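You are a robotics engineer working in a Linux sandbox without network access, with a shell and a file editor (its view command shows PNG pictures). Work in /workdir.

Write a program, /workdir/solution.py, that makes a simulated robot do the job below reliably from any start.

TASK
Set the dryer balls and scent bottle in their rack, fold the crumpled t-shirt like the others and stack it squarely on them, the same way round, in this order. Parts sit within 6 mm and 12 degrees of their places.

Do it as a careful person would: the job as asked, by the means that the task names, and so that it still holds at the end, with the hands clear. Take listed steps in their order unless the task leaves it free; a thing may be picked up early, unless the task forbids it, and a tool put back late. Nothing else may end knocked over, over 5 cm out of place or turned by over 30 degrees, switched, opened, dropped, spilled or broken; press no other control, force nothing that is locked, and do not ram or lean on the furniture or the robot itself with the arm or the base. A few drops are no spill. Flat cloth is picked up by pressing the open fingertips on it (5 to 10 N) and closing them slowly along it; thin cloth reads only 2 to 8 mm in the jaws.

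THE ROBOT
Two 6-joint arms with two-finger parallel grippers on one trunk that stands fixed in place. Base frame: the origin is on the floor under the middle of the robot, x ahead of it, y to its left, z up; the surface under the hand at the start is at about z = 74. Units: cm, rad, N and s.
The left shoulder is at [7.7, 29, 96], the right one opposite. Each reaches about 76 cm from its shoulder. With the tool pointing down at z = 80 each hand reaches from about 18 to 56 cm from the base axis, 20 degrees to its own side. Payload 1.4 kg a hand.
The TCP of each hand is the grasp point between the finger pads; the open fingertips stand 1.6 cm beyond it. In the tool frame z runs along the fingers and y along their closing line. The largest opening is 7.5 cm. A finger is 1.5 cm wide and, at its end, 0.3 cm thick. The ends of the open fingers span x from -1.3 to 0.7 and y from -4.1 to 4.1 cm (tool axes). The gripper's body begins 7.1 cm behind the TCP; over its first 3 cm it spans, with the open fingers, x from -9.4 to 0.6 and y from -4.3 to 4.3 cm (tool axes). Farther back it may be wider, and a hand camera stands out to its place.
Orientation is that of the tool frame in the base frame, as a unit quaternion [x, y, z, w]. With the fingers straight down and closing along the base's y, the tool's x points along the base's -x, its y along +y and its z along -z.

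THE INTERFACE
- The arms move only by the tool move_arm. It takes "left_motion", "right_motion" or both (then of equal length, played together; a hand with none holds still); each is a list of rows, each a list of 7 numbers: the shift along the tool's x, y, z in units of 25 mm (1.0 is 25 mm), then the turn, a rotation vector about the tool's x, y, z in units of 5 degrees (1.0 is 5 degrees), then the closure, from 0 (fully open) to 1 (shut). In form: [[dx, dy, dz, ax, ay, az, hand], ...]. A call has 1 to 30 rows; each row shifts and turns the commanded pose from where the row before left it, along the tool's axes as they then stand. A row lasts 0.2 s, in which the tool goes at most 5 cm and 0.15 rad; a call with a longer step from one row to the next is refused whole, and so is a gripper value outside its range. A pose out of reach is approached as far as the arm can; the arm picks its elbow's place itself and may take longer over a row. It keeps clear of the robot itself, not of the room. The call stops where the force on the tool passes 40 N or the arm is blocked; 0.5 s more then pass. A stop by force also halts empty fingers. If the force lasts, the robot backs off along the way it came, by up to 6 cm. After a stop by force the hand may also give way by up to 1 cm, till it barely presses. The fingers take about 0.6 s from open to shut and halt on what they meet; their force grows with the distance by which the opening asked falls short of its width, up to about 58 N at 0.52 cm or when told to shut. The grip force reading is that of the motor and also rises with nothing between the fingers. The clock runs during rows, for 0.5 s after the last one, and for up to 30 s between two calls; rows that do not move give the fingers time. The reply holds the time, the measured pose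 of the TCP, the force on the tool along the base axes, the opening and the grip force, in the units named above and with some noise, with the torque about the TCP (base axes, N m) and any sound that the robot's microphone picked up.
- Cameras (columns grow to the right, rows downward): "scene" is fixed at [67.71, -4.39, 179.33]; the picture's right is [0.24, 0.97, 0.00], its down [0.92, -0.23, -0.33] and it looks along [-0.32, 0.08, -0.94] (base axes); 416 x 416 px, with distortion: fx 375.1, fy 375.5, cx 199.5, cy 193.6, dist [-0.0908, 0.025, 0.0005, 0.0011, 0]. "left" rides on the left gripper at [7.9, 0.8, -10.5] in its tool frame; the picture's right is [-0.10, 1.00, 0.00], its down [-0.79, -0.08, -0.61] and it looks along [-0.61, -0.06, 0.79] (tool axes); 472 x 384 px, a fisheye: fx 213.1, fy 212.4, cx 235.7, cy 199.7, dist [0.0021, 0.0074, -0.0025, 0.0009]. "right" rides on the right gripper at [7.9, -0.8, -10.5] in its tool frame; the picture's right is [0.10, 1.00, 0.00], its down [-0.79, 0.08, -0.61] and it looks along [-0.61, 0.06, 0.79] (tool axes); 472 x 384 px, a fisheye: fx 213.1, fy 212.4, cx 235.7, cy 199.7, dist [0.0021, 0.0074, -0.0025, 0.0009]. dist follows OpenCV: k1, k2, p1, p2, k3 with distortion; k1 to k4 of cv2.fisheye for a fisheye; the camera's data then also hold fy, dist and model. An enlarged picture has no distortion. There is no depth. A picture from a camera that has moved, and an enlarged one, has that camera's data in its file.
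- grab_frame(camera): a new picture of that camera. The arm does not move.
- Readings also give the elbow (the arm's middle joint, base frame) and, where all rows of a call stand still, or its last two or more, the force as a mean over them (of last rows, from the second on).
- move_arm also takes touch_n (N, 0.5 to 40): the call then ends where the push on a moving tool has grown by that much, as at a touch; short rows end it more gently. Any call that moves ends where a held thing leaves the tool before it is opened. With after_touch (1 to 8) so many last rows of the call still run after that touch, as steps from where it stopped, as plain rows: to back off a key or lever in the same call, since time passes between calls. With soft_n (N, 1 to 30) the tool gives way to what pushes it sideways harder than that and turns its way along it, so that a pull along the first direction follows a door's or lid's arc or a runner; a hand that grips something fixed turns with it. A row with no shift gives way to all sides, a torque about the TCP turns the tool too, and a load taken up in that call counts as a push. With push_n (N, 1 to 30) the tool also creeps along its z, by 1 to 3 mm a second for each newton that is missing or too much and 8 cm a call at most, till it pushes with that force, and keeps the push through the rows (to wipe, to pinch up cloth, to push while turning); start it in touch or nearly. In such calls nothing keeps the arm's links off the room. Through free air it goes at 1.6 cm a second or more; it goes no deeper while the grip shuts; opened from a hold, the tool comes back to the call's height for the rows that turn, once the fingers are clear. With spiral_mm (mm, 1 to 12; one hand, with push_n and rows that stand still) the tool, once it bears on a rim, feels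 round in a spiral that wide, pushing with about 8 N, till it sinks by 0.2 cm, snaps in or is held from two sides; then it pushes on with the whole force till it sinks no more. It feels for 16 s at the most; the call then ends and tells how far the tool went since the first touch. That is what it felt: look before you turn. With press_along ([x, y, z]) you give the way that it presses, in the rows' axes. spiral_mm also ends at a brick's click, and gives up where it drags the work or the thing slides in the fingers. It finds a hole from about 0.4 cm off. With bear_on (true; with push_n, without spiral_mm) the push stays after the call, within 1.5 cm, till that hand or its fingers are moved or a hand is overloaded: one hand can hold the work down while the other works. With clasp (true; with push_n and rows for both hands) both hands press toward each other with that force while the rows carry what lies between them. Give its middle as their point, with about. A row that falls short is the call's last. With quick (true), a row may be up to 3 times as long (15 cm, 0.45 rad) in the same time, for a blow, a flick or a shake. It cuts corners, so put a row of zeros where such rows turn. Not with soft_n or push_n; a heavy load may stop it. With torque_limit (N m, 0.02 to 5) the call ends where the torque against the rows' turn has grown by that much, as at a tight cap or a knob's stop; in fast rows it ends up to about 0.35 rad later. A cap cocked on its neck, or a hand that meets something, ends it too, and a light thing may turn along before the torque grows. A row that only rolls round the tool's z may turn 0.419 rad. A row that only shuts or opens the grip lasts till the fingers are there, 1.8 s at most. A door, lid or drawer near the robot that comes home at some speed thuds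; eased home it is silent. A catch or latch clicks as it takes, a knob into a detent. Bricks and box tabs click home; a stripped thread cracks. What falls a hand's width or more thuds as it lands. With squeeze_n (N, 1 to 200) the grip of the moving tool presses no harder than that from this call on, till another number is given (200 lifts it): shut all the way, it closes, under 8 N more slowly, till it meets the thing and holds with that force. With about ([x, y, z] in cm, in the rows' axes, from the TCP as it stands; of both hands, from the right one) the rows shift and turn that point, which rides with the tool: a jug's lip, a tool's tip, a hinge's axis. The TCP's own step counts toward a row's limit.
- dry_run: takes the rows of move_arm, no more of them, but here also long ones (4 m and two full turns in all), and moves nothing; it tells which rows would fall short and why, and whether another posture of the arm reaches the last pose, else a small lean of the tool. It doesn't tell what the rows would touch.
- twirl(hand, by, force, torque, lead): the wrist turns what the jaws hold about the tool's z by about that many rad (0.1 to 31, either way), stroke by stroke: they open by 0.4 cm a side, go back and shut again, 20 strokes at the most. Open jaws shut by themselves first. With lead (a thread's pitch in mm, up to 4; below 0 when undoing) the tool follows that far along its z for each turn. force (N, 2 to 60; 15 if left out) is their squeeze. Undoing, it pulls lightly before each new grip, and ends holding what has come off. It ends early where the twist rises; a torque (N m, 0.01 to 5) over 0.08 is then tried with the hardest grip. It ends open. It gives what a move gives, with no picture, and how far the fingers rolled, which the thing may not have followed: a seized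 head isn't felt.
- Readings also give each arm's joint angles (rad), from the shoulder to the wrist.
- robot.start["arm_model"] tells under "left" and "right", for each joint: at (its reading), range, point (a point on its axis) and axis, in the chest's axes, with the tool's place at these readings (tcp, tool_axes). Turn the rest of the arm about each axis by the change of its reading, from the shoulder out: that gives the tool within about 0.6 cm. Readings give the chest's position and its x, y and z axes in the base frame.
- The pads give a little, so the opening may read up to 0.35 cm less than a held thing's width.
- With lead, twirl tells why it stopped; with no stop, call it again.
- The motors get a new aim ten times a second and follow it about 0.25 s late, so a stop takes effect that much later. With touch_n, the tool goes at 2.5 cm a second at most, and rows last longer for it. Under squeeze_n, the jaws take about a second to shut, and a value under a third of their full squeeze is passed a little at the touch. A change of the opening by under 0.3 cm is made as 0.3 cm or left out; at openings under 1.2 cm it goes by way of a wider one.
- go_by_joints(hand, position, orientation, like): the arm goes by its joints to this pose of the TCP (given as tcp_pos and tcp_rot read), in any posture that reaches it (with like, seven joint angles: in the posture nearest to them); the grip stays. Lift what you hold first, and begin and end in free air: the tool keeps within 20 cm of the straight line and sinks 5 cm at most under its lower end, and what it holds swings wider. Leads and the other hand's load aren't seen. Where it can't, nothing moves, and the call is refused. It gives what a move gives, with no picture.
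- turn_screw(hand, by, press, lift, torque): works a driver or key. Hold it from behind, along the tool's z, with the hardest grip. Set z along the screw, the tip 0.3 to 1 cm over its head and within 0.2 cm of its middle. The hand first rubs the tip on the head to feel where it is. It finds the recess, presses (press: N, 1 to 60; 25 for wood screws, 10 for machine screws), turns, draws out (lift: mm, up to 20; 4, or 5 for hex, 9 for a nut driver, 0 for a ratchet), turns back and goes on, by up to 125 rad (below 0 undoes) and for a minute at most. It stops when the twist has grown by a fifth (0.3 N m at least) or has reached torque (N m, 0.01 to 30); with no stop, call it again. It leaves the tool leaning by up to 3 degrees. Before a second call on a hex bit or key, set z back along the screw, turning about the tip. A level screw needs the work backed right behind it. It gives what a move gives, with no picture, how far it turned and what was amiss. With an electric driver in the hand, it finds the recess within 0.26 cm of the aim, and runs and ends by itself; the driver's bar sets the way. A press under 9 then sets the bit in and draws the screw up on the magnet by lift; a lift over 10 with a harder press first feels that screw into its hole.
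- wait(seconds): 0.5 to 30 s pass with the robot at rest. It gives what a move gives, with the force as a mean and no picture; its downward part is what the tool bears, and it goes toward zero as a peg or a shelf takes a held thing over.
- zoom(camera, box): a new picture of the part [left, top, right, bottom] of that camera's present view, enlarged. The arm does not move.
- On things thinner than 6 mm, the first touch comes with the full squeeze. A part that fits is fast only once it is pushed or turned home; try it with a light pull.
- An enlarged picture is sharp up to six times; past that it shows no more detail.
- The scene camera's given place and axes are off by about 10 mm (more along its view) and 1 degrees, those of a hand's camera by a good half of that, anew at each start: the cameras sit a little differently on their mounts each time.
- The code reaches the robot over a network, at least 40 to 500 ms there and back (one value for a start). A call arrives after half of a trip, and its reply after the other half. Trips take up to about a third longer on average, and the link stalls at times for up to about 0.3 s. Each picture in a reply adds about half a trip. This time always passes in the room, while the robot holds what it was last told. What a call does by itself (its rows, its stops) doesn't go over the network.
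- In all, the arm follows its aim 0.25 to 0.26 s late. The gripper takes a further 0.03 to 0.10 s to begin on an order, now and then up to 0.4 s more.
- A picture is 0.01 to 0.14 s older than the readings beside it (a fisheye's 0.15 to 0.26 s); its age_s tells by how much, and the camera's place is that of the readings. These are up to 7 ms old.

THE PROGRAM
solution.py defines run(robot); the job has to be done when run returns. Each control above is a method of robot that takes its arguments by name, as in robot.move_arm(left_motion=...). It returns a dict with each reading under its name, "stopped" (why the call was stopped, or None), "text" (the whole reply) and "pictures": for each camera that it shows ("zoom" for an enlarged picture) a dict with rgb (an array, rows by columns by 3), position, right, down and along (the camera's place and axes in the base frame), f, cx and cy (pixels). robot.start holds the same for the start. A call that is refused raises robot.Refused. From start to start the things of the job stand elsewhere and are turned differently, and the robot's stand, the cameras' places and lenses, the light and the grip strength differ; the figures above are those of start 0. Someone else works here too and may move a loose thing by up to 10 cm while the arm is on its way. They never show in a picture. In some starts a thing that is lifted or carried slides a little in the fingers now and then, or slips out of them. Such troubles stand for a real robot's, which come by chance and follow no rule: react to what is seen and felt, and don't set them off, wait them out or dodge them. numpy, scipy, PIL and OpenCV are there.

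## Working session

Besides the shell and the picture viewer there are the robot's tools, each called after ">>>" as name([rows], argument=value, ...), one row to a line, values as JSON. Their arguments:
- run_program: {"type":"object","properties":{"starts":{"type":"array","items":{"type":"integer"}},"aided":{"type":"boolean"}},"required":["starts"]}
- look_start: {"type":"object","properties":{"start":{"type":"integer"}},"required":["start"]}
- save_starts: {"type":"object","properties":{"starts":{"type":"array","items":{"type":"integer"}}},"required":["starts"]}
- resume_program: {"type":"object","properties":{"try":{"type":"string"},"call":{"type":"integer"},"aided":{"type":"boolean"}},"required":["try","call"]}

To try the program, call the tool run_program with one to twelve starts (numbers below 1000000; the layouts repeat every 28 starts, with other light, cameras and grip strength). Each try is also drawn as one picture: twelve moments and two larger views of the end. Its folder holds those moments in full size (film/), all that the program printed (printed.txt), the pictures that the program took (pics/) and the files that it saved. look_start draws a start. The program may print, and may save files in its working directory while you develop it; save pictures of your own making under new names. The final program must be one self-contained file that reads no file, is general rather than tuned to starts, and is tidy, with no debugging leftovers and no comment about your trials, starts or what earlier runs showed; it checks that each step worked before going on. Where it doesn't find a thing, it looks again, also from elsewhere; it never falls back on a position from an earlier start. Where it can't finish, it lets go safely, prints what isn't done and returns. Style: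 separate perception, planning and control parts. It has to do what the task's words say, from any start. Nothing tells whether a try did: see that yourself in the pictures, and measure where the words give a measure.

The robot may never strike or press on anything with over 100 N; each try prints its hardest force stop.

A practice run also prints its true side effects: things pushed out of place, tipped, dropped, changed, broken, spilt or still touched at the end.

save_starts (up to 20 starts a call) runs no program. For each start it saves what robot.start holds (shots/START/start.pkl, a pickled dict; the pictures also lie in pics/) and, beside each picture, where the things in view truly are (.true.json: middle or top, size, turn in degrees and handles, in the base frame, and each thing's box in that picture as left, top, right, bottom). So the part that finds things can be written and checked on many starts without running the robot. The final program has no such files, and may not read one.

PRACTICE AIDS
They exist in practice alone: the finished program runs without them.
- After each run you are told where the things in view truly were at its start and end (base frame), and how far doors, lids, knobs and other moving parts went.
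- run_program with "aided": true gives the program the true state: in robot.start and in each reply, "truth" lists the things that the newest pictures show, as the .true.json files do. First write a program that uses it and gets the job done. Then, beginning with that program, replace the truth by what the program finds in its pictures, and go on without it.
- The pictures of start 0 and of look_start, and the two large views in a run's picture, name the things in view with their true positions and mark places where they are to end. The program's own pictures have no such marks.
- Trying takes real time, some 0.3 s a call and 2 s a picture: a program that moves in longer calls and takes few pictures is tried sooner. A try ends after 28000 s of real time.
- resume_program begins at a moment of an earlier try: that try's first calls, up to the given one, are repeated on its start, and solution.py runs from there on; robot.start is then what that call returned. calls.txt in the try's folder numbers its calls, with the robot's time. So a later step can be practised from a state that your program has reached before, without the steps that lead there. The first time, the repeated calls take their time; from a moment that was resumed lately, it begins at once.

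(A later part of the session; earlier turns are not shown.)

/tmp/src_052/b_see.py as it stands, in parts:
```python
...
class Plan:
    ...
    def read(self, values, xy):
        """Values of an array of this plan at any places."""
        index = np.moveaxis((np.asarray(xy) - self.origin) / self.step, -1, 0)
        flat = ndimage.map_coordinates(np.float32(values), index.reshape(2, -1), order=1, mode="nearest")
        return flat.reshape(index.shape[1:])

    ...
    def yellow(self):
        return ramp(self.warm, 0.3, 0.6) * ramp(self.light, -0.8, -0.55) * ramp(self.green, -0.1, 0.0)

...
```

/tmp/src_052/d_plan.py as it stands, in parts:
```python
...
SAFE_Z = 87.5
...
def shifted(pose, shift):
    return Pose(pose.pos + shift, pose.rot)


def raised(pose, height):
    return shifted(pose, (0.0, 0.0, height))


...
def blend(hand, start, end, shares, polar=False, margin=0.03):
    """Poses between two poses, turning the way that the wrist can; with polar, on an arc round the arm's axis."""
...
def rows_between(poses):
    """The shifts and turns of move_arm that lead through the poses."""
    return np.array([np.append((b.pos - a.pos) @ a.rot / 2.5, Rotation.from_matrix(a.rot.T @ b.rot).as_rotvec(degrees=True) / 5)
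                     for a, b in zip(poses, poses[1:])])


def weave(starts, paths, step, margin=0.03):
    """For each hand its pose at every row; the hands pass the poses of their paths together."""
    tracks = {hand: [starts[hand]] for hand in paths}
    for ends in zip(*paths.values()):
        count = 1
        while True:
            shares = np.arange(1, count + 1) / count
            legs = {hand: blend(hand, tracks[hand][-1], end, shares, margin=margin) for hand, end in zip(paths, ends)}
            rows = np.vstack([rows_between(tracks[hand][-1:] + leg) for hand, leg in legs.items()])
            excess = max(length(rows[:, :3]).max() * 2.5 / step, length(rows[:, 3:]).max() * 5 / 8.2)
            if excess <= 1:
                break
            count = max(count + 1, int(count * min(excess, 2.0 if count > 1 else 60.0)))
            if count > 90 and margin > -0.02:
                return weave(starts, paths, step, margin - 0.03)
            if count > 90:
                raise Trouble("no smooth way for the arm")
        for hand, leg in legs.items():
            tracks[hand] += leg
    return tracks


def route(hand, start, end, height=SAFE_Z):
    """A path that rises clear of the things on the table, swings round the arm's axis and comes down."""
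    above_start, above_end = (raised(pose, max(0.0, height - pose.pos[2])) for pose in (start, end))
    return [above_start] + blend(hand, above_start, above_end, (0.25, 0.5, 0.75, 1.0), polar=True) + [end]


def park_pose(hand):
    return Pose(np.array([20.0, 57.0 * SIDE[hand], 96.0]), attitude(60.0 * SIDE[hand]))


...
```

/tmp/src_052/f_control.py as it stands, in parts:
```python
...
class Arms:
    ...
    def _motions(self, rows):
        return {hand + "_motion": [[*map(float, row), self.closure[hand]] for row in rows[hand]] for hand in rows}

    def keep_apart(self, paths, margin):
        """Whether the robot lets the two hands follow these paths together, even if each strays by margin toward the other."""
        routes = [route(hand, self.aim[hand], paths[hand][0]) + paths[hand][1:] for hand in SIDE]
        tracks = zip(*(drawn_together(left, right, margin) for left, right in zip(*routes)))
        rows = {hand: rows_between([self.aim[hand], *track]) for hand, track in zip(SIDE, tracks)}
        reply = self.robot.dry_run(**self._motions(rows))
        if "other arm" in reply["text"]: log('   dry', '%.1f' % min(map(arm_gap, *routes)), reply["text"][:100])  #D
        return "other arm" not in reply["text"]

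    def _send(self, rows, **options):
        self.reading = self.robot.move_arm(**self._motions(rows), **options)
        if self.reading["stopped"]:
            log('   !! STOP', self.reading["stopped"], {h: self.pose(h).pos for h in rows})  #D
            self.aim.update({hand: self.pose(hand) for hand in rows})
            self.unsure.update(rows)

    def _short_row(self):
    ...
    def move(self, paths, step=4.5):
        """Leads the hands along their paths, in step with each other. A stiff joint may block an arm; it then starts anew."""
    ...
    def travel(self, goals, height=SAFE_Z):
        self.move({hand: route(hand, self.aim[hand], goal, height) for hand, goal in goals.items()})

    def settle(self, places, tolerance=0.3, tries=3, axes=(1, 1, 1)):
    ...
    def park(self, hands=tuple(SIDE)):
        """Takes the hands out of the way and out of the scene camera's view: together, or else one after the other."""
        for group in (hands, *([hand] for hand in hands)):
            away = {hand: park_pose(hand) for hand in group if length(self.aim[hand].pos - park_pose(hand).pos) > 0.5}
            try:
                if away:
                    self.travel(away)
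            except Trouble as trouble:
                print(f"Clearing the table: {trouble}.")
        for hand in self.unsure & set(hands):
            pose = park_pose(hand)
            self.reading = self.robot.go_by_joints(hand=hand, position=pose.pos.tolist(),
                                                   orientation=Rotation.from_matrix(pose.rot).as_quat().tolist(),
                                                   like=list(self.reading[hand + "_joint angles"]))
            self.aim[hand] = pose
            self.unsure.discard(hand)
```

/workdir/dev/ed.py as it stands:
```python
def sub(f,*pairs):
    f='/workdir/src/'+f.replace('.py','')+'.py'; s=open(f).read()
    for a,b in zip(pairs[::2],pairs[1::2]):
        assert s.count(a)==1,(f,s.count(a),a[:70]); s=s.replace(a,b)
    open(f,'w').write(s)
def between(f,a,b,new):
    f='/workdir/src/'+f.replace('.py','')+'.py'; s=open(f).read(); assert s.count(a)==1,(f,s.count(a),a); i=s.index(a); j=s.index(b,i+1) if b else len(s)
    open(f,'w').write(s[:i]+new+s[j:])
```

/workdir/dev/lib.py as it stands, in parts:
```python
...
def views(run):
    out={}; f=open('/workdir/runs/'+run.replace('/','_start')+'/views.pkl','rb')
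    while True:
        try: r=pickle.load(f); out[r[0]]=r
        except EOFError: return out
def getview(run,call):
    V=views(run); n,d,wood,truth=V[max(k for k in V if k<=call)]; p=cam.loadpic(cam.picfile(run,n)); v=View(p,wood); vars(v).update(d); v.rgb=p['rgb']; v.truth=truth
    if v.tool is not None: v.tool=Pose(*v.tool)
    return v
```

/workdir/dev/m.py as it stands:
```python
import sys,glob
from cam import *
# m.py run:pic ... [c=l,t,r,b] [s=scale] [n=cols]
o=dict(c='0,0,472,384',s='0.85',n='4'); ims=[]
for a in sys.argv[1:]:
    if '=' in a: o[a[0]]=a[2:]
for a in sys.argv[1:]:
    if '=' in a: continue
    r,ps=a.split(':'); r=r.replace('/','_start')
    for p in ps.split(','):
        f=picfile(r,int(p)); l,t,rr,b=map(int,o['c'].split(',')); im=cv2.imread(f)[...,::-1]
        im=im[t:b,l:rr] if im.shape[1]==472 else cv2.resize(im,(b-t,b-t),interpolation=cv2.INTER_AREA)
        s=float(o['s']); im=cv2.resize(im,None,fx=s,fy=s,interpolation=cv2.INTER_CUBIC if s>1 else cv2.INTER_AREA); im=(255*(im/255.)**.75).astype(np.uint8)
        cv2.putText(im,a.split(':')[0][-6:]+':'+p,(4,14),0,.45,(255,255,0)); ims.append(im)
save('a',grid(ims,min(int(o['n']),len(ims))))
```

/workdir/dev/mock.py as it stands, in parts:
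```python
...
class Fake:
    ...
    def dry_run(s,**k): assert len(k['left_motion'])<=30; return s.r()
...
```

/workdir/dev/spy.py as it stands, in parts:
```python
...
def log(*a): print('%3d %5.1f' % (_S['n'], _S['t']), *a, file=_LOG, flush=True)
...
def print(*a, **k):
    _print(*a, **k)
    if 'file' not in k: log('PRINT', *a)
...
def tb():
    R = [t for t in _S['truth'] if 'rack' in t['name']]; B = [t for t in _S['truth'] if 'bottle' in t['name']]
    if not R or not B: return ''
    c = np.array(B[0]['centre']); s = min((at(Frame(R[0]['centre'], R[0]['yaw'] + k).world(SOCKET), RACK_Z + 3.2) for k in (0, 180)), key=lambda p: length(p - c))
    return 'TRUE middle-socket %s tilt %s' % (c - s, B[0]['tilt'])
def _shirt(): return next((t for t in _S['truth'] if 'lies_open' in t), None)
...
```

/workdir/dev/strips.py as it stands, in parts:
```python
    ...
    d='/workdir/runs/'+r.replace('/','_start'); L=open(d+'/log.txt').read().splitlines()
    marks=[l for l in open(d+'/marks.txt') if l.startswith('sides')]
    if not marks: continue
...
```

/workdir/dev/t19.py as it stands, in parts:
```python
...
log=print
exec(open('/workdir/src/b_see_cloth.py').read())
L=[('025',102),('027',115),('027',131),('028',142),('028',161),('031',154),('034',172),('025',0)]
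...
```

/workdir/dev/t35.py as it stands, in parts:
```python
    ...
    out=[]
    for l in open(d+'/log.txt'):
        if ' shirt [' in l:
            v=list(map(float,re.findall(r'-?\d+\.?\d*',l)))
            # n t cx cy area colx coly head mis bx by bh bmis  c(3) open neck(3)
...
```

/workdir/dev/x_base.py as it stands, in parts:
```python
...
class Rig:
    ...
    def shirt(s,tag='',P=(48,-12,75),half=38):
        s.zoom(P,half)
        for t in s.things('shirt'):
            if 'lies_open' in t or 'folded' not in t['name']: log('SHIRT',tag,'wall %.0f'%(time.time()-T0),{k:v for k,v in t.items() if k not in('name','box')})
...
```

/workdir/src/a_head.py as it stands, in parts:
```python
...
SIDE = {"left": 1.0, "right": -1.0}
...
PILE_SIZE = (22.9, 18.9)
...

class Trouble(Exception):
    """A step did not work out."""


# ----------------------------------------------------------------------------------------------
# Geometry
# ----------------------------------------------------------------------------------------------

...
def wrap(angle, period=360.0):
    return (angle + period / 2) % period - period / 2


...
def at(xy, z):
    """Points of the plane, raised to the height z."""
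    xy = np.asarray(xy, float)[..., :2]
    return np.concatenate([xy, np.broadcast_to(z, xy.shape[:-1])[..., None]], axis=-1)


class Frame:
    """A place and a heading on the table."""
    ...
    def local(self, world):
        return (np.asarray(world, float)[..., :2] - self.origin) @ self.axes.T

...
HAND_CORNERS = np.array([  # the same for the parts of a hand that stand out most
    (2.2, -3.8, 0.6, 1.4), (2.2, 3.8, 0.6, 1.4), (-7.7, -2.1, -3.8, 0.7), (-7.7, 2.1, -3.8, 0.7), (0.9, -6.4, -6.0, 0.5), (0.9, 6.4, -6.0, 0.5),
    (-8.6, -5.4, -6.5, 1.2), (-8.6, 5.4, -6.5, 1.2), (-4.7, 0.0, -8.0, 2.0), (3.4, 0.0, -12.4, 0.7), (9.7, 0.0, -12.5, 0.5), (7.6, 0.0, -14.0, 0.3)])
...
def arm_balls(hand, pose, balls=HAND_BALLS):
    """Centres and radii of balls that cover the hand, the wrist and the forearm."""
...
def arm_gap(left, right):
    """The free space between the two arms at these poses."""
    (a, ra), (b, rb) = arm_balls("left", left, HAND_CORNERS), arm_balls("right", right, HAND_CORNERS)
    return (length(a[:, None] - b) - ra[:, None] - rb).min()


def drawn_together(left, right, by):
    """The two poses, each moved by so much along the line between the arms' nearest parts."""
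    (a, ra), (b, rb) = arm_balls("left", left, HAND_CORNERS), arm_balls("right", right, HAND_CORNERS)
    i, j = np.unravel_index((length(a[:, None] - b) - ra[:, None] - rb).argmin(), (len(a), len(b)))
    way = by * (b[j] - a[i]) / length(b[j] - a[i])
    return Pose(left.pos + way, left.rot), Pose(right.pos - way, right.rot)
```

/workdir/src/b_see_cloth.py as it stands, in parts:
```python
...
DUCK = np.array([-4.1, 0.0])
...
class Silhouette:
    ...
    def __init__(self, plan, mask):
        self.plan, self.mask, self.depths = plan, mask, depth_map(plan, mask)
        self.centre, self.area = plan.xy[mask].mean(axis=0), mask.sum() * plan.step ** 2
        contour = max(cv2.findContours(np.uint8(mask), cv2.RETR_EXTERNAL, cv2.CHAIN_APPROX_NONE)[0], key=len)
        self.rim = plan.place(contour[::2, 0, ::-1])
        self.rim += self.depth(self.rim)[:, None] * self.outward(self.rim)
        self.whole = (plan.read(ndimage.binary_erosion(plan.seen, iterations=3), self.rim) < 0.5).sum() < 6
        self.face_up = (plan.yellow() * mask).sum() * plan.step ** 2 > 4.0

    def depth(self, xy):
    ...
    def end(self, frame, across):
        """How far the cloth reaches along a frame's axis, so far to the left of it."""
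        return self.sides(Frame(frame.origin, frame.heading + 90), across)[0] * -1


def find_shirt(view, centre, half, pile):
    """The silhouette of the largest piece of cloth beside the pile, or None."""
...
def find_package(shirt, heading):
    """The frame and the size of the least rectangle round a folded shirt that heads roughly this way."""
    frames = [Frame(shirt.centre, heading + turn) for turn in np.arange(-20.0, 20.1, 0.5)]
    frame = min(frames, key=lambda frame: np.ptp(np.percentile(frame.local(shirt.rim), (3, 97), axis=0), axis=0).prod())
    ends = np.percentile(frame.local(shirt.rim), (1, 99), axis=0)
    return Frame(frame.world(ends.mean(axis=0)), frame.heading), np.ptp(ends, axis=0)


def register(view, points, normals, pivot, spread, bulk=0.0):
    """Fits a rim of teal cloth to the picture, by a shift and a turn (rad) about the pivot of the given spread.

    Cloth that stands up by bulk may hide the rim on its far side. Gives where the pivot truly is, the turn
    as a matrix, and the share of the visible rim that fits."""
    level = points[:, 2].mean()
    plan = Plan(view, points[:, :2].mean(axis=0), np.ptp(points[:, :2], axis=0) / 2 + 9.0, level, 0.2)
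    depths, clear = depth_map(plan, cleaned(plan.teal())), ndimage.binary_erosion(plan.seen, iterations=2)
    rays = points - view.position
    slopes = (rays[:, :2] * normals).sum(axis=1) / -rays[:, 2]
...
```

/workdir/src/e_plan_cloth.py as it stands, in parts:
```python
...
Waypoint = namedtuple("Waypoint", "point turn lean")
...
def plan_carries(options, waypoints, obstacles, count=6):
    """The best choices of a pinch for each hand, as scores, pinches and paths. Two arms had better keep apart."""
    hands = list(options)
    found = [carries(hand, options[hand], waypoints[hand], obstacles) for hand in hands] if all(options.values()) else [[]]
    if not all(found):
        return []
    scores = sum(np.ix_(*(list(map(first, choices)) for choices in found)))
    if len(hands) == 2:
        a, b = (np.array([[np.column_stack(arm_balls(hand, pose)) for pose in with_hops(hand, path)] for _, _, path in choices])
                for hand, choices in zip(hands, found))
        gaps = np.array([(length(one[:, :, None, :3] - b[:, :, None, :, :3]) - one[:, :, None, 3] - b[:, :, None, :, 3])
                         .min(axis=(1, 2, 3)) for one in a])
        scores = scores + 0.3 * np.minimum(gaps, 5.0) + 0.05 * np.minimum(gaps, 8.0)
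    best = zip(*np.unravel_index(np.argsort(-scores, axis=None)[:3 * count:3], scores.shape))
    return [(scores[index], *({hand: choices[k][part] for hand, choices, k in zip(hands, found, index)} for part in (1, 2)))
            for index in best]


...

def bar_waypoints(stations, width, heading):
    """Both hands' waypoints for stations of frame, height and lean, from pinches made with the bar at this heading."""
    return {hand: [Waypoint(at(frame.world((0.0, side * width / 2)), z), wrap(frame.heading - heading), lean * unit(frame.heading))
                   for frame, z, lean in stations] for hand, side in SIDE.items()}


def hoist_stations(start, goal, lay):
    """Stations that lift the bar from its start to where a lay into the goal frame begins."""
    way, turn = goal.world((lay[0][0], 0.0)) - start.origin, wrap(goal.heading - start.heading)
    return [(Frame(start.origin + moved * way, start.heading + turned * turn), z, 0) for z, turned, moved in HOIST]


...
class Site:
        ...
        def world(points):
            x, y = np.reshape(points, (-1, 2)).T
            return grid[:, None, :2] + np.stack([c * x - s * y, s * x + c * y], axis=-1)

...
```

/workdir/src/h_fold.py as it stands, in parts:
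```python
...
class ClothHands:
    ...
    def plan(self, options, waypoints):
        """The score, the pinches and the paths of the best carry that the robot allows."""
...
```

```bash
cd /workdir/dev; grep -HE 'socket: top|cap offset' ../runs/05[2-4]_start*/log.txt | sed -E 's/.*runs\///; s/_start/\//; s/\/log.txt//; s/ +/ /g; s/TRUE middle-socket/T/' | awk '{ if ($0 ~ /cap offset/) { sub(/.*cap offset/,""); sub(/ T .*/,""); print prev " CAP" $0 } else prev=$0 }' | sed -E 's/ [0-9]+\.[0-9] socket: top//' | cut -c1-130
```

```text
052/0: 45 [ 0.1 -0. 5.2] [-0. -0. 1.] 0.91 0.91 T [ 0.2 0. -1.3] tilt 0 CAP [-0.1 0.4]
052/1: 66 [-2.4 -0.1 5. ] [-0.5 0. 0.9] 0.48 0.93 T [-5.1 1.1 -3.8] tilt 90 CAP None
052/11: 61 [ 0.1 -0.1 5.3] [-0. -0. 1.] 0.69 0.77 T [-0.1 0.1 -1.3] tilt 0 CAP [ 0.4 -0.2]
052/14: 61 [ 0.1 -0.1 5.1] [-0. 0. 1.] 0.90 0.91 T [ 0.3 0. -1.3] tilt 0 CAP [0.1 0.4]
052/18: 77 [ 0.1 -0. 5.2] [-0. 0. 1.] 0.92 0.95 T [ 0.2 -0.2 -1.3] tilt 0 CAP [0.2 0.3]
052/22: 45 [0.1 0.1 5.1] [-0. -0. 1.] 0.95 0.96 T [ 0. -0.2 -1.3] tilt 0 CAP [0. 0.1]
052/23: 58 [0. 0.1 5.1] [-0. 0. 1.] 0.89 0.90 T [ 0.2 0.1 -1.3] tilt 0 CAP [0.2 0.4]
052/26: 50 [ 0.2 -0.1 5.3] [-0. -0. 1.] 0.91 0.95 T [ 0.1 -0.2 -1.3] tilt 0 CAP [0.1 0.3]
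052/3: 64 [-0. 0. 5.1] [-0.1 0. 1. ] 0.97 0.98 T [-0.3 0.2 -1.3] tilt 0 CAP [-0.4 0.3]
052/4: 49 [-0.2 -0.2 5.1] [-0.1 0. 1. ] 0.89 0.90 T [ 0.2 -0.1 -1.3] tilt 0 CAP [-0.1 0.3]
052/5: 55 [ 0.2 -0.2 5.2] [-0. 0. 1.] 0.92 0.94 T [ 0.2 -0.1 -1.3] tilt 0 CAP [-0.3 -0.2]
052/6: 63 [0.1 0.1 5.1] [-0. 0. 1.] 0.92 0.97 T [ 0. 0.2 -1.3] tilt 0 CAP [-0.1 -0.1]
054/0: 50 [ 0.1 -0.1 5.2] [-0.1 -0. 1. ] 0.90 0.90 T [ 0.2 -0.2 -1.3] tilt 0 CAP [0.1 0.3]
054/1: 76 [-0.3 -0.8 4.9] [ 0. -0.1 1. ] 0.76 0.83 T [ 0.1 0.1 -1.3] tilt 0 CAP None
054/1: 89 [-0.6 -0.7 5. ] [-0.2 -0. 1. ] 0.74 0.86 T [ 0.1 -0. -1.3] tilt 0 CAP None
054/1:207 [-1.2 0.3 5.2] [-0.3 0.1 1. ] 0.60 0.81 T [ 2.7 0.9 -2. ] tilt 90 CAP None
054/1:223 [-0.1 0.2 5. ] [-0.1 0.1 1. ] 0.61 0.63 T [ 2.8 2.1 -2. ] tilt 90 CAP [ 0.7 -0.3]
054/11: 62 [-0.8 0.2 5.3] [-0.4 0.1 0.9] 0.74 0.87 T [-0.6 0.2 -1.2] tilt 10 CAP None
054/11: 78 [0.1 0. 5.3] [-0. 0. 1.] 0.70 0.59 T [-0.1 0. -1.3] tilt 0 CAP [ 0.4 -0.1]
054/14: 62 [0.4 0.3 5.2] [0. 0. 1.] 0.86 0.87 T [ 0.3 0. -1.3] tilt 0 CAP [0.1 0.4]
054/18: 61 [ 0.1 -0.1 5.2] [-0. 0. 1.] 0.89 0.93 T [ 0.2 -0.2 -1.3] tilt 0 CAP [0.2 0.3]
054/22: 50 [0.1 0. 5.2] [0. 0. 1.] 0.95 0.96 T [ 0. -0.2 -1.3] tilt 0 CAP [-0.1 0.2]
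054/23: 58 [0.1 0. 5.2] [-0. -0. 1.] 0.90 0.90 T [ 0.2 0.1 -1.3] tilt 0 CAP [0.2 0.4]
054/26:106 [ 0.1 -0.1 5.4] [-0.1 -0. 1. ] 0.91 0.93 T [ 0.1 -0.1 -1.3] tilt 0 CAP [0.1 0.2]
054/3: 62 [-0. 0.1 5. ] [-0.1 0. 1. ] 0.97 0.97 T [-0.3 0.2 -1.3] tilt 0 CAP [-0.5 0.3]
054/4: 49 [-0.2 -0.2 5.1] [-0.1 0. 1. ] 0.90 0.93 T [ 0.2 -0.1 -1.3] tilt 0 CAP [-0.1 0.4]
054/5: 55 [ 0.3 -0.1 5.2] [0. 0. 1.] 0.87 0.90 T [ 0.3 -0.1 -1.3] tilt 0 CAP [-0.2 -0.2]
054/6: 61 [0.3 0.1 5.1] [0. 0. 1.] 0.91 0.95 T [ 0.1 0.2 -1.3] tilt 0 CAP [-0.1 -0.2]
```

```bash
cd /workdir/dev; sed -n '/^class Plan/,/^def find_table/p' ../src/b_see.py | head -95; sed -n '/^def bottle_edges/,/^def fit_edges/p' ../src/b_see.py; grep -n "^def \|^class " ../src/b_see.py | tr '\n' ' '; python m.py 054/1:225 052/1:88,218,230,272,274 n=3
```

```text
class Plan:
    """The view from straight above of a level plane; the arrays are indexed by x, then y."""

    def __init__(self, view, centre, half, z, step):
        count = np.ceil(np.broadcast_to(half, 2) / step).astype(int)
        self.step, self.origin = step, np.asarray(centre, float)[:2] - count * step
        self.xy = self.place(np.moveaxis(np.indices(2 * count + 1), 0, -1))
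        self.seen = view.sees(at(self.xy, z))
        self.light, self.warm, self.green = np.moveaxis(view.tone_at(at(self.xy, z)), -1, 0)

    def place(self, index):
        return self.origin + np.asarray(index) * self.step

    def read(self, values, xy):
        """Values of an array of this plan at any places."""
        index = np.moveaxis((np.asarray(xy) - self.origin) / self.step, -1, 0)
        flat = ndimage.map_coordinates(np.float32(values), index.reshape(2, -1), order=1, mode="nearest")
        return flat.reshape(index.shape[1:])

    def ring_mean(self, values, inner, outer, known=None):
        """The mean of the known values in a ring round each cell, and the known share of that ring."""
        reach = int(outer / self.step) + 1
        radius = self.step * np.hypot(*np.mgrid[-reach:reach + 1, -reach:reach + 1])
        kernel = ramp(radius, outer + self.step / 2, outer - self.step / 2)
        if inner > 0:
            kernel *= ramp(radius, inner - self.step / 2, inner + self.step / 2)
        kernel = np.float32(kernel / kernel.sum())
        known = np.float32(self.seen if known is None else known)
        share = cv2.filter2D(known, -1, kernel, borderType=cv2.BORDER_CONSTANT)
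        total = cv2.filter2D(np.float32(values) * known, -1, kernel, borderType=cv2.BORDER_CONSTANT)
        return total / np.maximum(share, 1e-3), share

    def peaks(self, values, least, apart):
        """The places of the local maxima, the highest first."""
        found, values = [], values.copy()
        while values.max() > least:
            found.append(self.place(peak_index(values)))
            values[length(self.xy - found[-1]) < apart] = least
        return found

    def teal(self):
        return ramp(self.green, 0.24, 0.48)

    def yellow(self):
        return ramp(self.warm, 0.3, 0.6) * ramp(self.light, -0.8, -0.55) * ramp(self.green, -0.1, 0.0)

    def neutral(self):
        return ramp(self.warm, -0.08, -0.24) * ramp(self.green, 0.42, 0.28)

    def white(self):
        return self.neutral() * ramp(self.light, -0.45, -0.05)

    def wooden(self):
        return ramp(np.abs(self.warm), 0.3, 0.15) * ramp(np.abs(self.green), 0.2, 0.1) * ramp(self.light, -0.6, -0.35)


def wood_tone(view):
    """The tones of the bare table, which fills most of the stretch ahead of the robot."""
    plan = Plan(view, (50.0, np.clip(view.position[1], -20, 15)), (17.0, 28.0), TABLE_Z, 1.0)
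    tone = np.stack([plan.light, plan.warm, plan.green], axis=-1)[plan.seen & (plan.green < 0.15)]
    return np.median(tone[tone[:, 1] > np.percentile(tone[:, 1], 25)], axis=0)


def mount_error(view, tool):
    """How far a hand's camera sits from its given place (tool axes), told by the open fingertips."""
    across, down = np.meshgrid(np.arange(-200, 200) / LEVEL_F, np.arange(-100, 220) / LEVEL_F)
    rays = np.stack([across, down, np.ones_like(down)], axis=-1) @ LEVEL_AXES
    tone = cv2.GaussianBlur(view.tone_at(view.position + rays @ tool.rot.T), (0, 0), 1)
    band = tone[200:260].reshape(-1, 3)
    tone -= np.median(band[band[:, 0] < np.percentile(band[:, 0], 25)], axis=0)
    background = np.maximum(ramp(tone[..., 0], 0.35, 0.75), ramp(length(tone[..., 1:]), 0.09, 0.32))
    wedge = np.zeros((141, 141), np.uint8)
    cv2.fillPoly(wedge, [np.array([(-2, 0), (-5, 18), (-4, 60), (-1, 90), (60, 82), (33, 52), (3, 0)]) + 70], 1)
    inside = np.float32(wedge - cv2.erode(wedge, np.ones((9, 9), np.uint8)))
    outside = np.float32(cv2.dilate(wedge, np.ones((9, 9), np.uint8)) - wedge)
    inside[112:], outside[112:] = 0, 0
    kernel = outside / outside.sum() - inside / inside.sum()
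    one = cv2.filter2D(np.float32(background), -1, kernel[:, ::-1].copy())[30:170, :160]
    two = cv2.filter2D(np.float32(background), -1, kernel)[30:170, 240:]
    rows = np.arange(140)
    score = one.max(axis=1)[:, None] + two.max(axis=1) - 0.002 * (rows[:, None] - rows) ** 2
    i, j = peak_index(score)
    a, b = rays[30 + i, one[i].argmax()], rays[30 + j, 240 + two[j].argmax()]
    camera = FINGER_APEX * (1, 0, 1) - (a + b) * FINGER_APEX[1] / (b[1] - a[1])
    return camera - (view.position - tool.pos) @ tool.rot


Table = namedtuple("Table", "near far right left")


def find_table(view):
def bottle_edges(view, foot, up=UP):
    """The outline of a bottle whose axis runs along up."""
    side = np.cross(up, foot - view.position)
    axes = np.array([np.cross(side, up), side]) / length(side)
    edges = [circle_edge(foot + BOTTLE_HEIGHT * up, CAP_RADIUS, range(-90, 91, 15), GREYER, axes),
             circle_edge(foot + CAP_FOOT * up, CAP_RADIUS, range(130, 231, 25), UNLIKE, axes),
             circle_edge(foot, BOTTLE_RADIUS, range(120, 241, 15), UNLIKE, axes)]
    for side in (axes[1], -axes[1]):
        edges.append(edge(foot + CAP_RADIUS * side + np.outer((5.0, 5.5, 6.0), up), up, side, GREYER))
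        edges.append(edge(foot + BOTTLE_RADIUS * side + np.outer(np.linspace(0.3, 3.5, 7), up), up, side, UNLIKE))
    return np.concatenate(edges)


def fit_edges(view, edges, pivot, spread, widest=0.6):
11:def ramp(values, zero, one): 15:def peak_index(values): 19:def tones(rgb): 25:class View: 99:class Plan: 155:def wood_tone(view): 162:def mount_error(view, tool): 189:def find_table(view): 208:def on_table(table, xy, margin=0.0): 213:def outline_ball(view, guess): 238:def find_balls(view, table, centre, half): 253:def hole_map(plan, radius): 261:def border(size, count): 267:def find_rack(view, centre, half, headings, step=0.25): 291:def edge(points, tangents, outward, cue): 296:def circle_edge(centre, radius, angles, cue, axes=np.eye(3)): 301:def ball_edge(view, centre): 307:def rack_edges(view, rack, filled): 322:def bottle_edges(view, foot, up=UP): 335:def fit_edges(view, edges, pivot, spread, widest=0.6): 362:def filled_seats(view, rack): 373:def cap_map(plan): 380:def cap_offset(view, rack, filled): 389:def bottle_map(view, centre, half, floor, step): 403:def find_bottle(view, centre, half, allowed=lambda xy: True, floor=TABLE_Z): 410:def fit_bottle(view, foot, spread=0.6, up=UP, sway=0.04): 416:def fit_ball(view, centre): 422:def fit_rack(view, rack, filled, spot): 
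```

View /workdir/view/a.png

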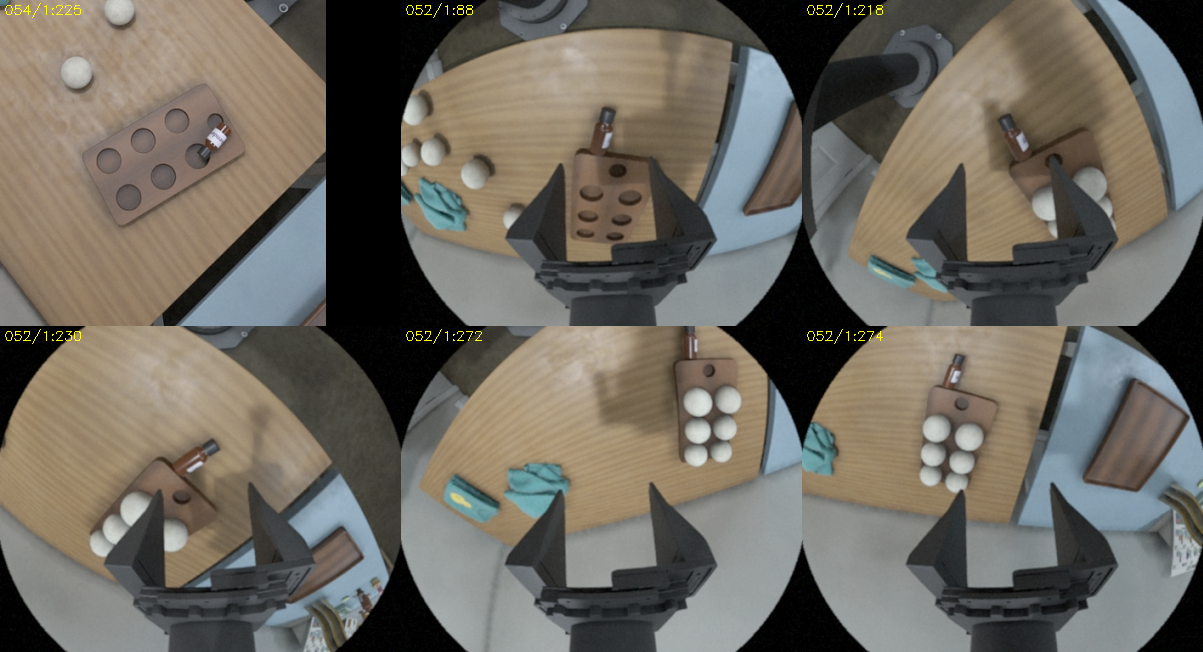

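```bash
cd /workdir/dev; cat ed.py; cat > p1.py <<'EOF'
from ed import *
# ---- passage planner
between('d_plan.py','def route(hand','def park_pose','''def route(hand, start, end, height=SAFE_Z, aside=0.0):
    """A path that rises clear of the things on the table, swings round the arm's axis, so far to its own side, and comes down.

    Close to the robot's stand, the hand first draws away from it."""
    away = np.array([np.clip(23.0 - start.pos[0], 0.0, 4.0) * (start.pos[2] < SAFE_Z - 3.0), 0.0, 0.0])
    above_start, above_end = (raised(pose, max(0.0, height - pose.pos[2])) for pose in (shifted(start, away), end))
    ends = [shifted(pose, (0.0, aside * SIDE[hand], 0.0)) for pose in (above_start, above_end)]
    swing = blend(hand, *ends, (0.0, 0.25, 0.5, 0.75, 1.0)[int(not aside):], polar=True)
    return [shifted(start, away + 0.2 * (above_start.pos - start.pos - away)), above_start] + swing + [above_end] * bool(aside) + [end]


def least_gap(starts, legs):
    """The least space between the arms while they go from these poses through the legs of paths."""
    poses, gaps = dict(starts), []
    for paths in legs:
        tracks = weave(poses, paths, 4.5)
        for row in zip(*tracks.values()):
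            poses.update(zip(tracks, row))
            gaps.append(arm_gap(poses["left"], poses["right"]))
    return min(gaps)


def passage(starts, goals, height=SAFE_Z):
    """The legs of paths that take the hands to their goals clear of each other: together or in turn, straight or round the outside."""
    enough = min(4.0, *(arm_gap(poses["left"], poses["right"]) - 0.3 for poses in (starts, {**starts, **goals})))
    orders = [[tuple(goals)]] + [[(hand,) for hand in order] for order in itertools.permutations(goals) if len(goals) > 1]
    options = []
    for aside, order in itertools.product((0.0, 7.0), orders):
        try:
            legs = [{hand: route(hand, starts[hand], goals[hand], height, aside) for hand in hands} for hands in order]
            options.append((least_gap(starts, legs), legs))
        except Trouble:
            if not options:
                raise
        if options[-1][0] > enough:
            break
    if len(options) > 1: log('   passage', [round(float(g), 1) for g, _ in options], 'enough %.1f' % enough)  #D
    return max(options, key=first)[1]


''')
sub('f_control.py','''        self.move({hand: route(hand, self.aim[hand], goal, height) for hand, goal in goals.items()})
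''','''        for paths in passage(self.aim, goals, height):
            self.move(paths)
''')
between('f_control.py','    def keep_apart','    def _send','''    def keep_apart(self, paths, margin):
        """Whether the robot lets the two hands follow these paths together, even if each strays by margin toward the other."""
        poses, tracks = dict(self.aim), {hand: [self.aim[hand]] for hand in SIDE}
        for leg in passage(self.aim, {hand: path[0] for hand, path in paths.items()}):
            for row in zip(*leg.values()):
                poses.update(zip(leg, row))
                for hand in SIDE:
                    tracks[hand].append(poses[hand])
        for pair in zip(paths["left"], paths["right"]):
            for hand, pose in zip(SIDE, drawn_together(*pair, margin)):
                tracks[hand].append(pose)
        reply = self.robot.dry_run(**self._motions({hand: rows_between(track)[:30] for hand, track in tracks.items()}))
        if "other arm" in reply["text"]: log('   dry', '%.1f' % min(map(arm_gap, *paths.values())), reply["text"][:100])  #D
        return "other arm" not in reply["text"]

''')
between('f_control.py','        for hand in self.unsure & set(hands):','\x00','''        for hand in self.unsure & set(hands):
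            pose = park_pose(hand)
            try:
                self.reading = self.robot.go_by_joints(hand=hand, position=pose.pos.tolist(),
                                                       orientation=Rotation.from_matrix(pose.rot).as_quat().tolist(),
                                                       like=list(self.reading[hand + "_joint angles"]))
            except self.robot.Refused as refusal:
                print(f"Clearing the table: {refusal}.")
            else:
                self.aim[hand] = pose
                self.unsure.discard(hand)


''') if 0 else None
sub('f_control.py','''            self.reading = self.robot.go_by_joints(hand=hand, position=pose.pos.tolist(),
                                                   orientation=Rotation.from_matrix(pose.rot).as_quat().tolist(),
                                                   like=list(self.reading[hand + "_joint angles"]))
            self.aim[hand] = pose
            self.unsure.discard(hand)
''','''            try:
                self.reading = self.robot.go_by_joints(hand=hand, position=pose.pos.tolist(),
                                                       orientation=Rotation.from_matrix(pose.rot).as_quat().tolist(),
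                                                       like=list(self.reading[hand + "_joint angles"]))
            except self.robot.Refused as refusal:
                print(f"Clearing the table: {refusal}.")
            else:
                self.aim[hand] = pose
                self.unsure.discard(hand)
''')
sub('e_plan_cloth.py','np.column_stack(arm_balls(hand, pose))','np.column_stack(arm_balls(hand, pose, HAND_CORNERS))',
 'scores + 0.3 * np.minimum(gaps, 5.0) + 0.05 * np.minimum(gaps, 8.0)','scores + 0.3 * np.minimum(gaps, 4.5) + 0.05 * np.minimum(gaps, 8.0)')
between('e_plan_cloth.py','def bar_waypoints','def hoist_stations','''def bar_waypoints(stations, width, heading):
    """Both hands' waypoints for stations of frame, height and lean, from pinches made with the bar at this heading.

    On a short bar the hands lean apart."""
    splay = np.interp(width, (24.0, 32.0), (20.0, 0.0))
    return {hand: [Waypoint(at(frame.world((0.0, side * width / 2)), z), wrap(frame.heading - heading), (lean, -side * splay) @ frame.axes)
                   for frame, z, lean in stations] for hand, side in SIDE.items()}


''')
EOF
python p1.py; sed -n '/^def route/,/^def park_pose/p' ../src/d_plan.py | head -5
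```

```text
def sub(f,*pairs):
    f='/workdir/src/'+f.replace('.py','')+'.py'; s=open(f).read()
    for a,b in zip(pairs[::2],pairs[1::2]):
        assert s.count(a)==1,(f,s.count(a),a[:70]); s=s.replace(a,b)
    open(f,'w').write(s)
def between(f,a,b,new):
    f='/workdir/src/'+f.replace('.py','')+'.py'; s=open(f).read(); assert s.count(a)==1,(f,s.count(a),a); i=s.index(a); j=s.index(b,i+1) if b else len(s)
    open(f,'w').write(s[:i]+new+s[j:])
def route(hand, start, end, height=SAFE_Z, aside=0.0):
    """A path that rises clear of the things on the table, swings round the arm's axis, so far to its own side, and comes down.

    Close to the robot's stand, the hand first draws away from it."""
    away = np.array([np.clip(23.0 - start.pos[0], 0.0, 4.0) * (start.pos[2] < SAFE_Z - 3.0), 0.0, 0.0])
```

```bash
cd /workdir/dev; sed -n '/^class View/,/^class Plan/p' ../src/b_see.py | head -48; cat > p2.py <<'EOF'
from ed import *
sub('d_plan.py','''        for hand, leg in legs.items():
            tracks[hand] += leg
''','''        for hand, leg in legs.items():
            tracks[hand] += leg * bool(excess > 0.001)
''')
between('f_control.py','    def keep_apart','    def _send','''    def keep_apart(self, paths, margin):
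        """Whether the robot lets the two hands follow these paths together, even if each strays by margin toward the other."""
        steps = [dict(self.aim)]
        for leg in passage(self.aim, {hand: path[0] for hand, path in paths.items()}):
            steps += [{**steps[-1], **dict(zip(leg, row))} for row in list(zip(*leg.values()))[2:-1]]
        steps += [dict(zip(SIDE, drawn_together(left, right, margin))) for left, right in zip(paths["left"], paths["right"])]
        reply = self.robot.dry_run(**self._motions({hand: rows_between([step[hand] for step in steps])[:30] for hand in SIDE}))
        if "other arm" in reply["text"]: log('   dry', '%.1f' % min(map(arm_gap, *paths.values())), reply["text"][:100])  #D
        return "other arm" not in reply["text"]

''')
sub('a_head.py','''class Trouble(Exception):
    """A step did not work out."""
''','''class Trouble(Exception):
    """A step did not work out."""


class Spoiled(Exception):
    """The shirt does not lie as it should, and has to be spread out anew."""
''')
# ---- perception of strip and package
between('b_see_cloth.py','def register(','    """Fits a rim','''def jut(shirt, frame, size):
    """By how much a part of a folded shirt sticks out beyond the bulk of its side, at the most."""
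    juts = []
    for quarter in range(4):
        turned = Frame(frame.origin, frame.heading + 90 * quarter)
        side = [shirt.end(turned, across) for across in np.linspace(-0.4, 0.4, 17) * size[1 - quarter % 2]]
        juts.append(turned.local(shirt.rim)[:, 0].max() - np.percentile(side, 60))
    return max(juts)


def package_faults(shirt, frame, size):
    """By how much (about cm) a folded shirt is beyond each of the limits of a neat one."""
    duck = frame.local(shirt.print_centre) if shirt.face_up else np.full(2, 9.0)
    log('   jut %.1f' % jut(shirt, frame, size), 'duck', duck)  #D
    return {"size": np.abs(size - PILE_SIZE).max() - 2.1, "not square": 20.0 * (0.845 - shirt.area / size.prod()),
            "something sticks out": jut(shirt, frame, size) - 1.5, "collar not in the middle": abs(duck[1]) - 2.0,
            "print": abs(duck[0] - DUCK[0]) - 3.0}


def register(view, points, normals, pivot, spread, bulk=0.0):
''')
sub('b_see_cloth.py','''        self.face_up = (plan.yellow() * mask).sum() * plan.step ** 2 > 4.0
''','''        printed = plan.yellow() * mask
        self.face_up = printed.sum() * plan.step ** 2 > 4.0
        self.print_centre = np.tensordot(printed, plan.xy) / max(printed.sum(), 1.0)
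''')
EOF
python p2.py; cat > t36.py <<'EOF'
from lib import *
log=print
import lib; lib.log=print
for r in ['054/%d'%k for k in (4,5,14,23,26,6,1,18)]:
    d='/workdir/runs/'+r.replace('/','_start'); L=open(d+'/log.txt').read().splitlines(); pk=[l for l in L if ' package ' in l][-1]; n=int(pk.split()[0])
    x,y,h=map(float,re.findall(r'-?\d+\.?\d*',pk.split('package')[1])[:3]); st=eval([l for l in open(d+'/marks.txt')][-1].split(' ',2)[2])
    s=find_shirt(getview(r,n),(x,y),20,st['place']['pile']); F,size=find_package(s,h); print(r,size,{k:round(float(v),1) for k,v in package_faults(s,F,size).items()})
EOF
python t36.py
```

```text
class View:
    """A picture with its camera. Tones are counted from those of the bare table."""

    def __init__(self, picture, wood=(0.0, 0.0, 0.0)):
        self.tone = tones(np.asarray(picture["rgb"])) - np.float32(wood)
        self.lit = np.asarray(picture["rgb"]).max(axis=-1) > 6
        self.position = np.array(picture["position"], float)
        self.axes = np.array([picture["right"], picture["down"], picture["along"]], float)
        self.focal = np.array([picture["f"], picture.get("fy", picture["f"])], float)
        self.centre = np.array([picture["cx"], picture["cy"]], float)
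        self.dist, self.fisheye = picture.get("dist"), picture.get("model") == "fisheye"
        self.tool, self.opening, self.screens = None, 0.0, []

    def pixels(self, points):
        x, y, z = np.moveaxis((np.asarray(points, float) - self.position) @ self.axes.T, -1, 0)
        k = self.dist
        if self.fisheye:
            r = np.maximum(np.hypot(x, y), 1e-9)
            t = np.arctan2(r, z)
            scale = t * np.polyval([k[3], k[2], k[1], k[0], 1.0], t * t) / r
            x, y = x * scale, y * scale
        else:
            x, y = x / np.maximum(z, 1e-3), y / np.maximum(z, 1e-3)
            if k is not None:
                r2 = x * x + y * y
                gain = np.polyval([k[4], k[1], k[0], 1.0], r2)
                x, y = (x * gain + 2 * k[2] * x * y + k[3] * (r2 + 2 * x * x),
                        y * gain + k[2] * (r2 + 2 * y * y) + 2 * k[3] * x * y)
        return np.stack([x, y], axis=-1) * self.focal + self.centre

    def tone_at(self, points):
        """The tones at a 2-D array of points."""
        uv = self.pixels(points).astype(np.float32)
        return cv2.remap(self.tone, uv, None, cv2.INTER_LINEAR, borderMode=cv2.BORDER_REPLICATE)

    def sees(self, points):
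        """Whether each point is in plain view."""
        uv = np.round(np.clip(self.pixels(points), -1, self.lit.shape[::-1])).astype(int)
        seen = np.pad(self.lit, (0, 1))[uv[..., 1], uv[..., 0]]
        rays = points - self.position
        reach = length(rays)
        if self.fisheye:
            seen &= rays @ self.axes[2] > 0.48 * reach
        if self.tool is not None:
            seen &= ~self._behind_own_hand(rays)
        for centre, radius in self.screens:
            along = rays @ (centre - self.position) / reach
            seen &= (length(centre - self.position) ** 2 - along ** 2 > radius ** 2) | (along < 0) | (along > reach)
   jut 0.6 duck [-4.83  0.57]
054/4 [21.55 19.72] {'size': -0.8, 'not square': -1.5, 'something sticks out': -0.9, 'collar not in the middle': -1.4, 'print': -2.3}
   jut 0.6 duck [-6.13 -1.64]
054/5 [22.09 19.77] {'size': -1.2, 'not square': -0.7, 'something sticks out': -0.9, 'collar not in the middle': -0.4, 'print': -1.0}
   jut 0.5 duck [-4.02  0.07]
054/14 [23.06 18.29] {'size': -1.5, 'not square': -1.0, 'something sticks out': -1.0, 'collar not in the middle': -1.9, 'print': -2.9}
   jut 0.7 duck [-3.4   1.44]
054/23 [22.49 21.13] {'size': 0.1, 'not square': -0.1, 'something sticks out': -0.8, 'collar not in the middle': -0.6, 'print': -2.3}
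   jut 1.2 duck [-3.22 -0.67]
054/26 [22.8  20.65] {'size': -0.3, 'not square': 0.1, 'something sticks out': -0.3, 'collar not in the middle': -1.3, 'print': -2.1}
   jut 1.6 duck [-3.95 -0.56]
054/6 [24.64 24.5 ] {'size': 3.5, 'not square': 2.1, 'something sticks out': 0.1, 'collar not in the middle': -1.4, 'print': -2.8}
   jut 0.5 duck [9. 9.]
054/1 [21.7  23.34] {'size': 2.3, 'not square': 1.1, 'something sticks out': -1.0, 'collar not in the middle': 7.0, 'print': 10.1}
   jut 1.2 duck [-3.73  2.68]
054/18 [24.2  24.49] {'size': 3.5, 'not square': 0.4, 'something sticks out': -0.3, 'collar not in the middle': 0.7, 'print': -2.6}
```

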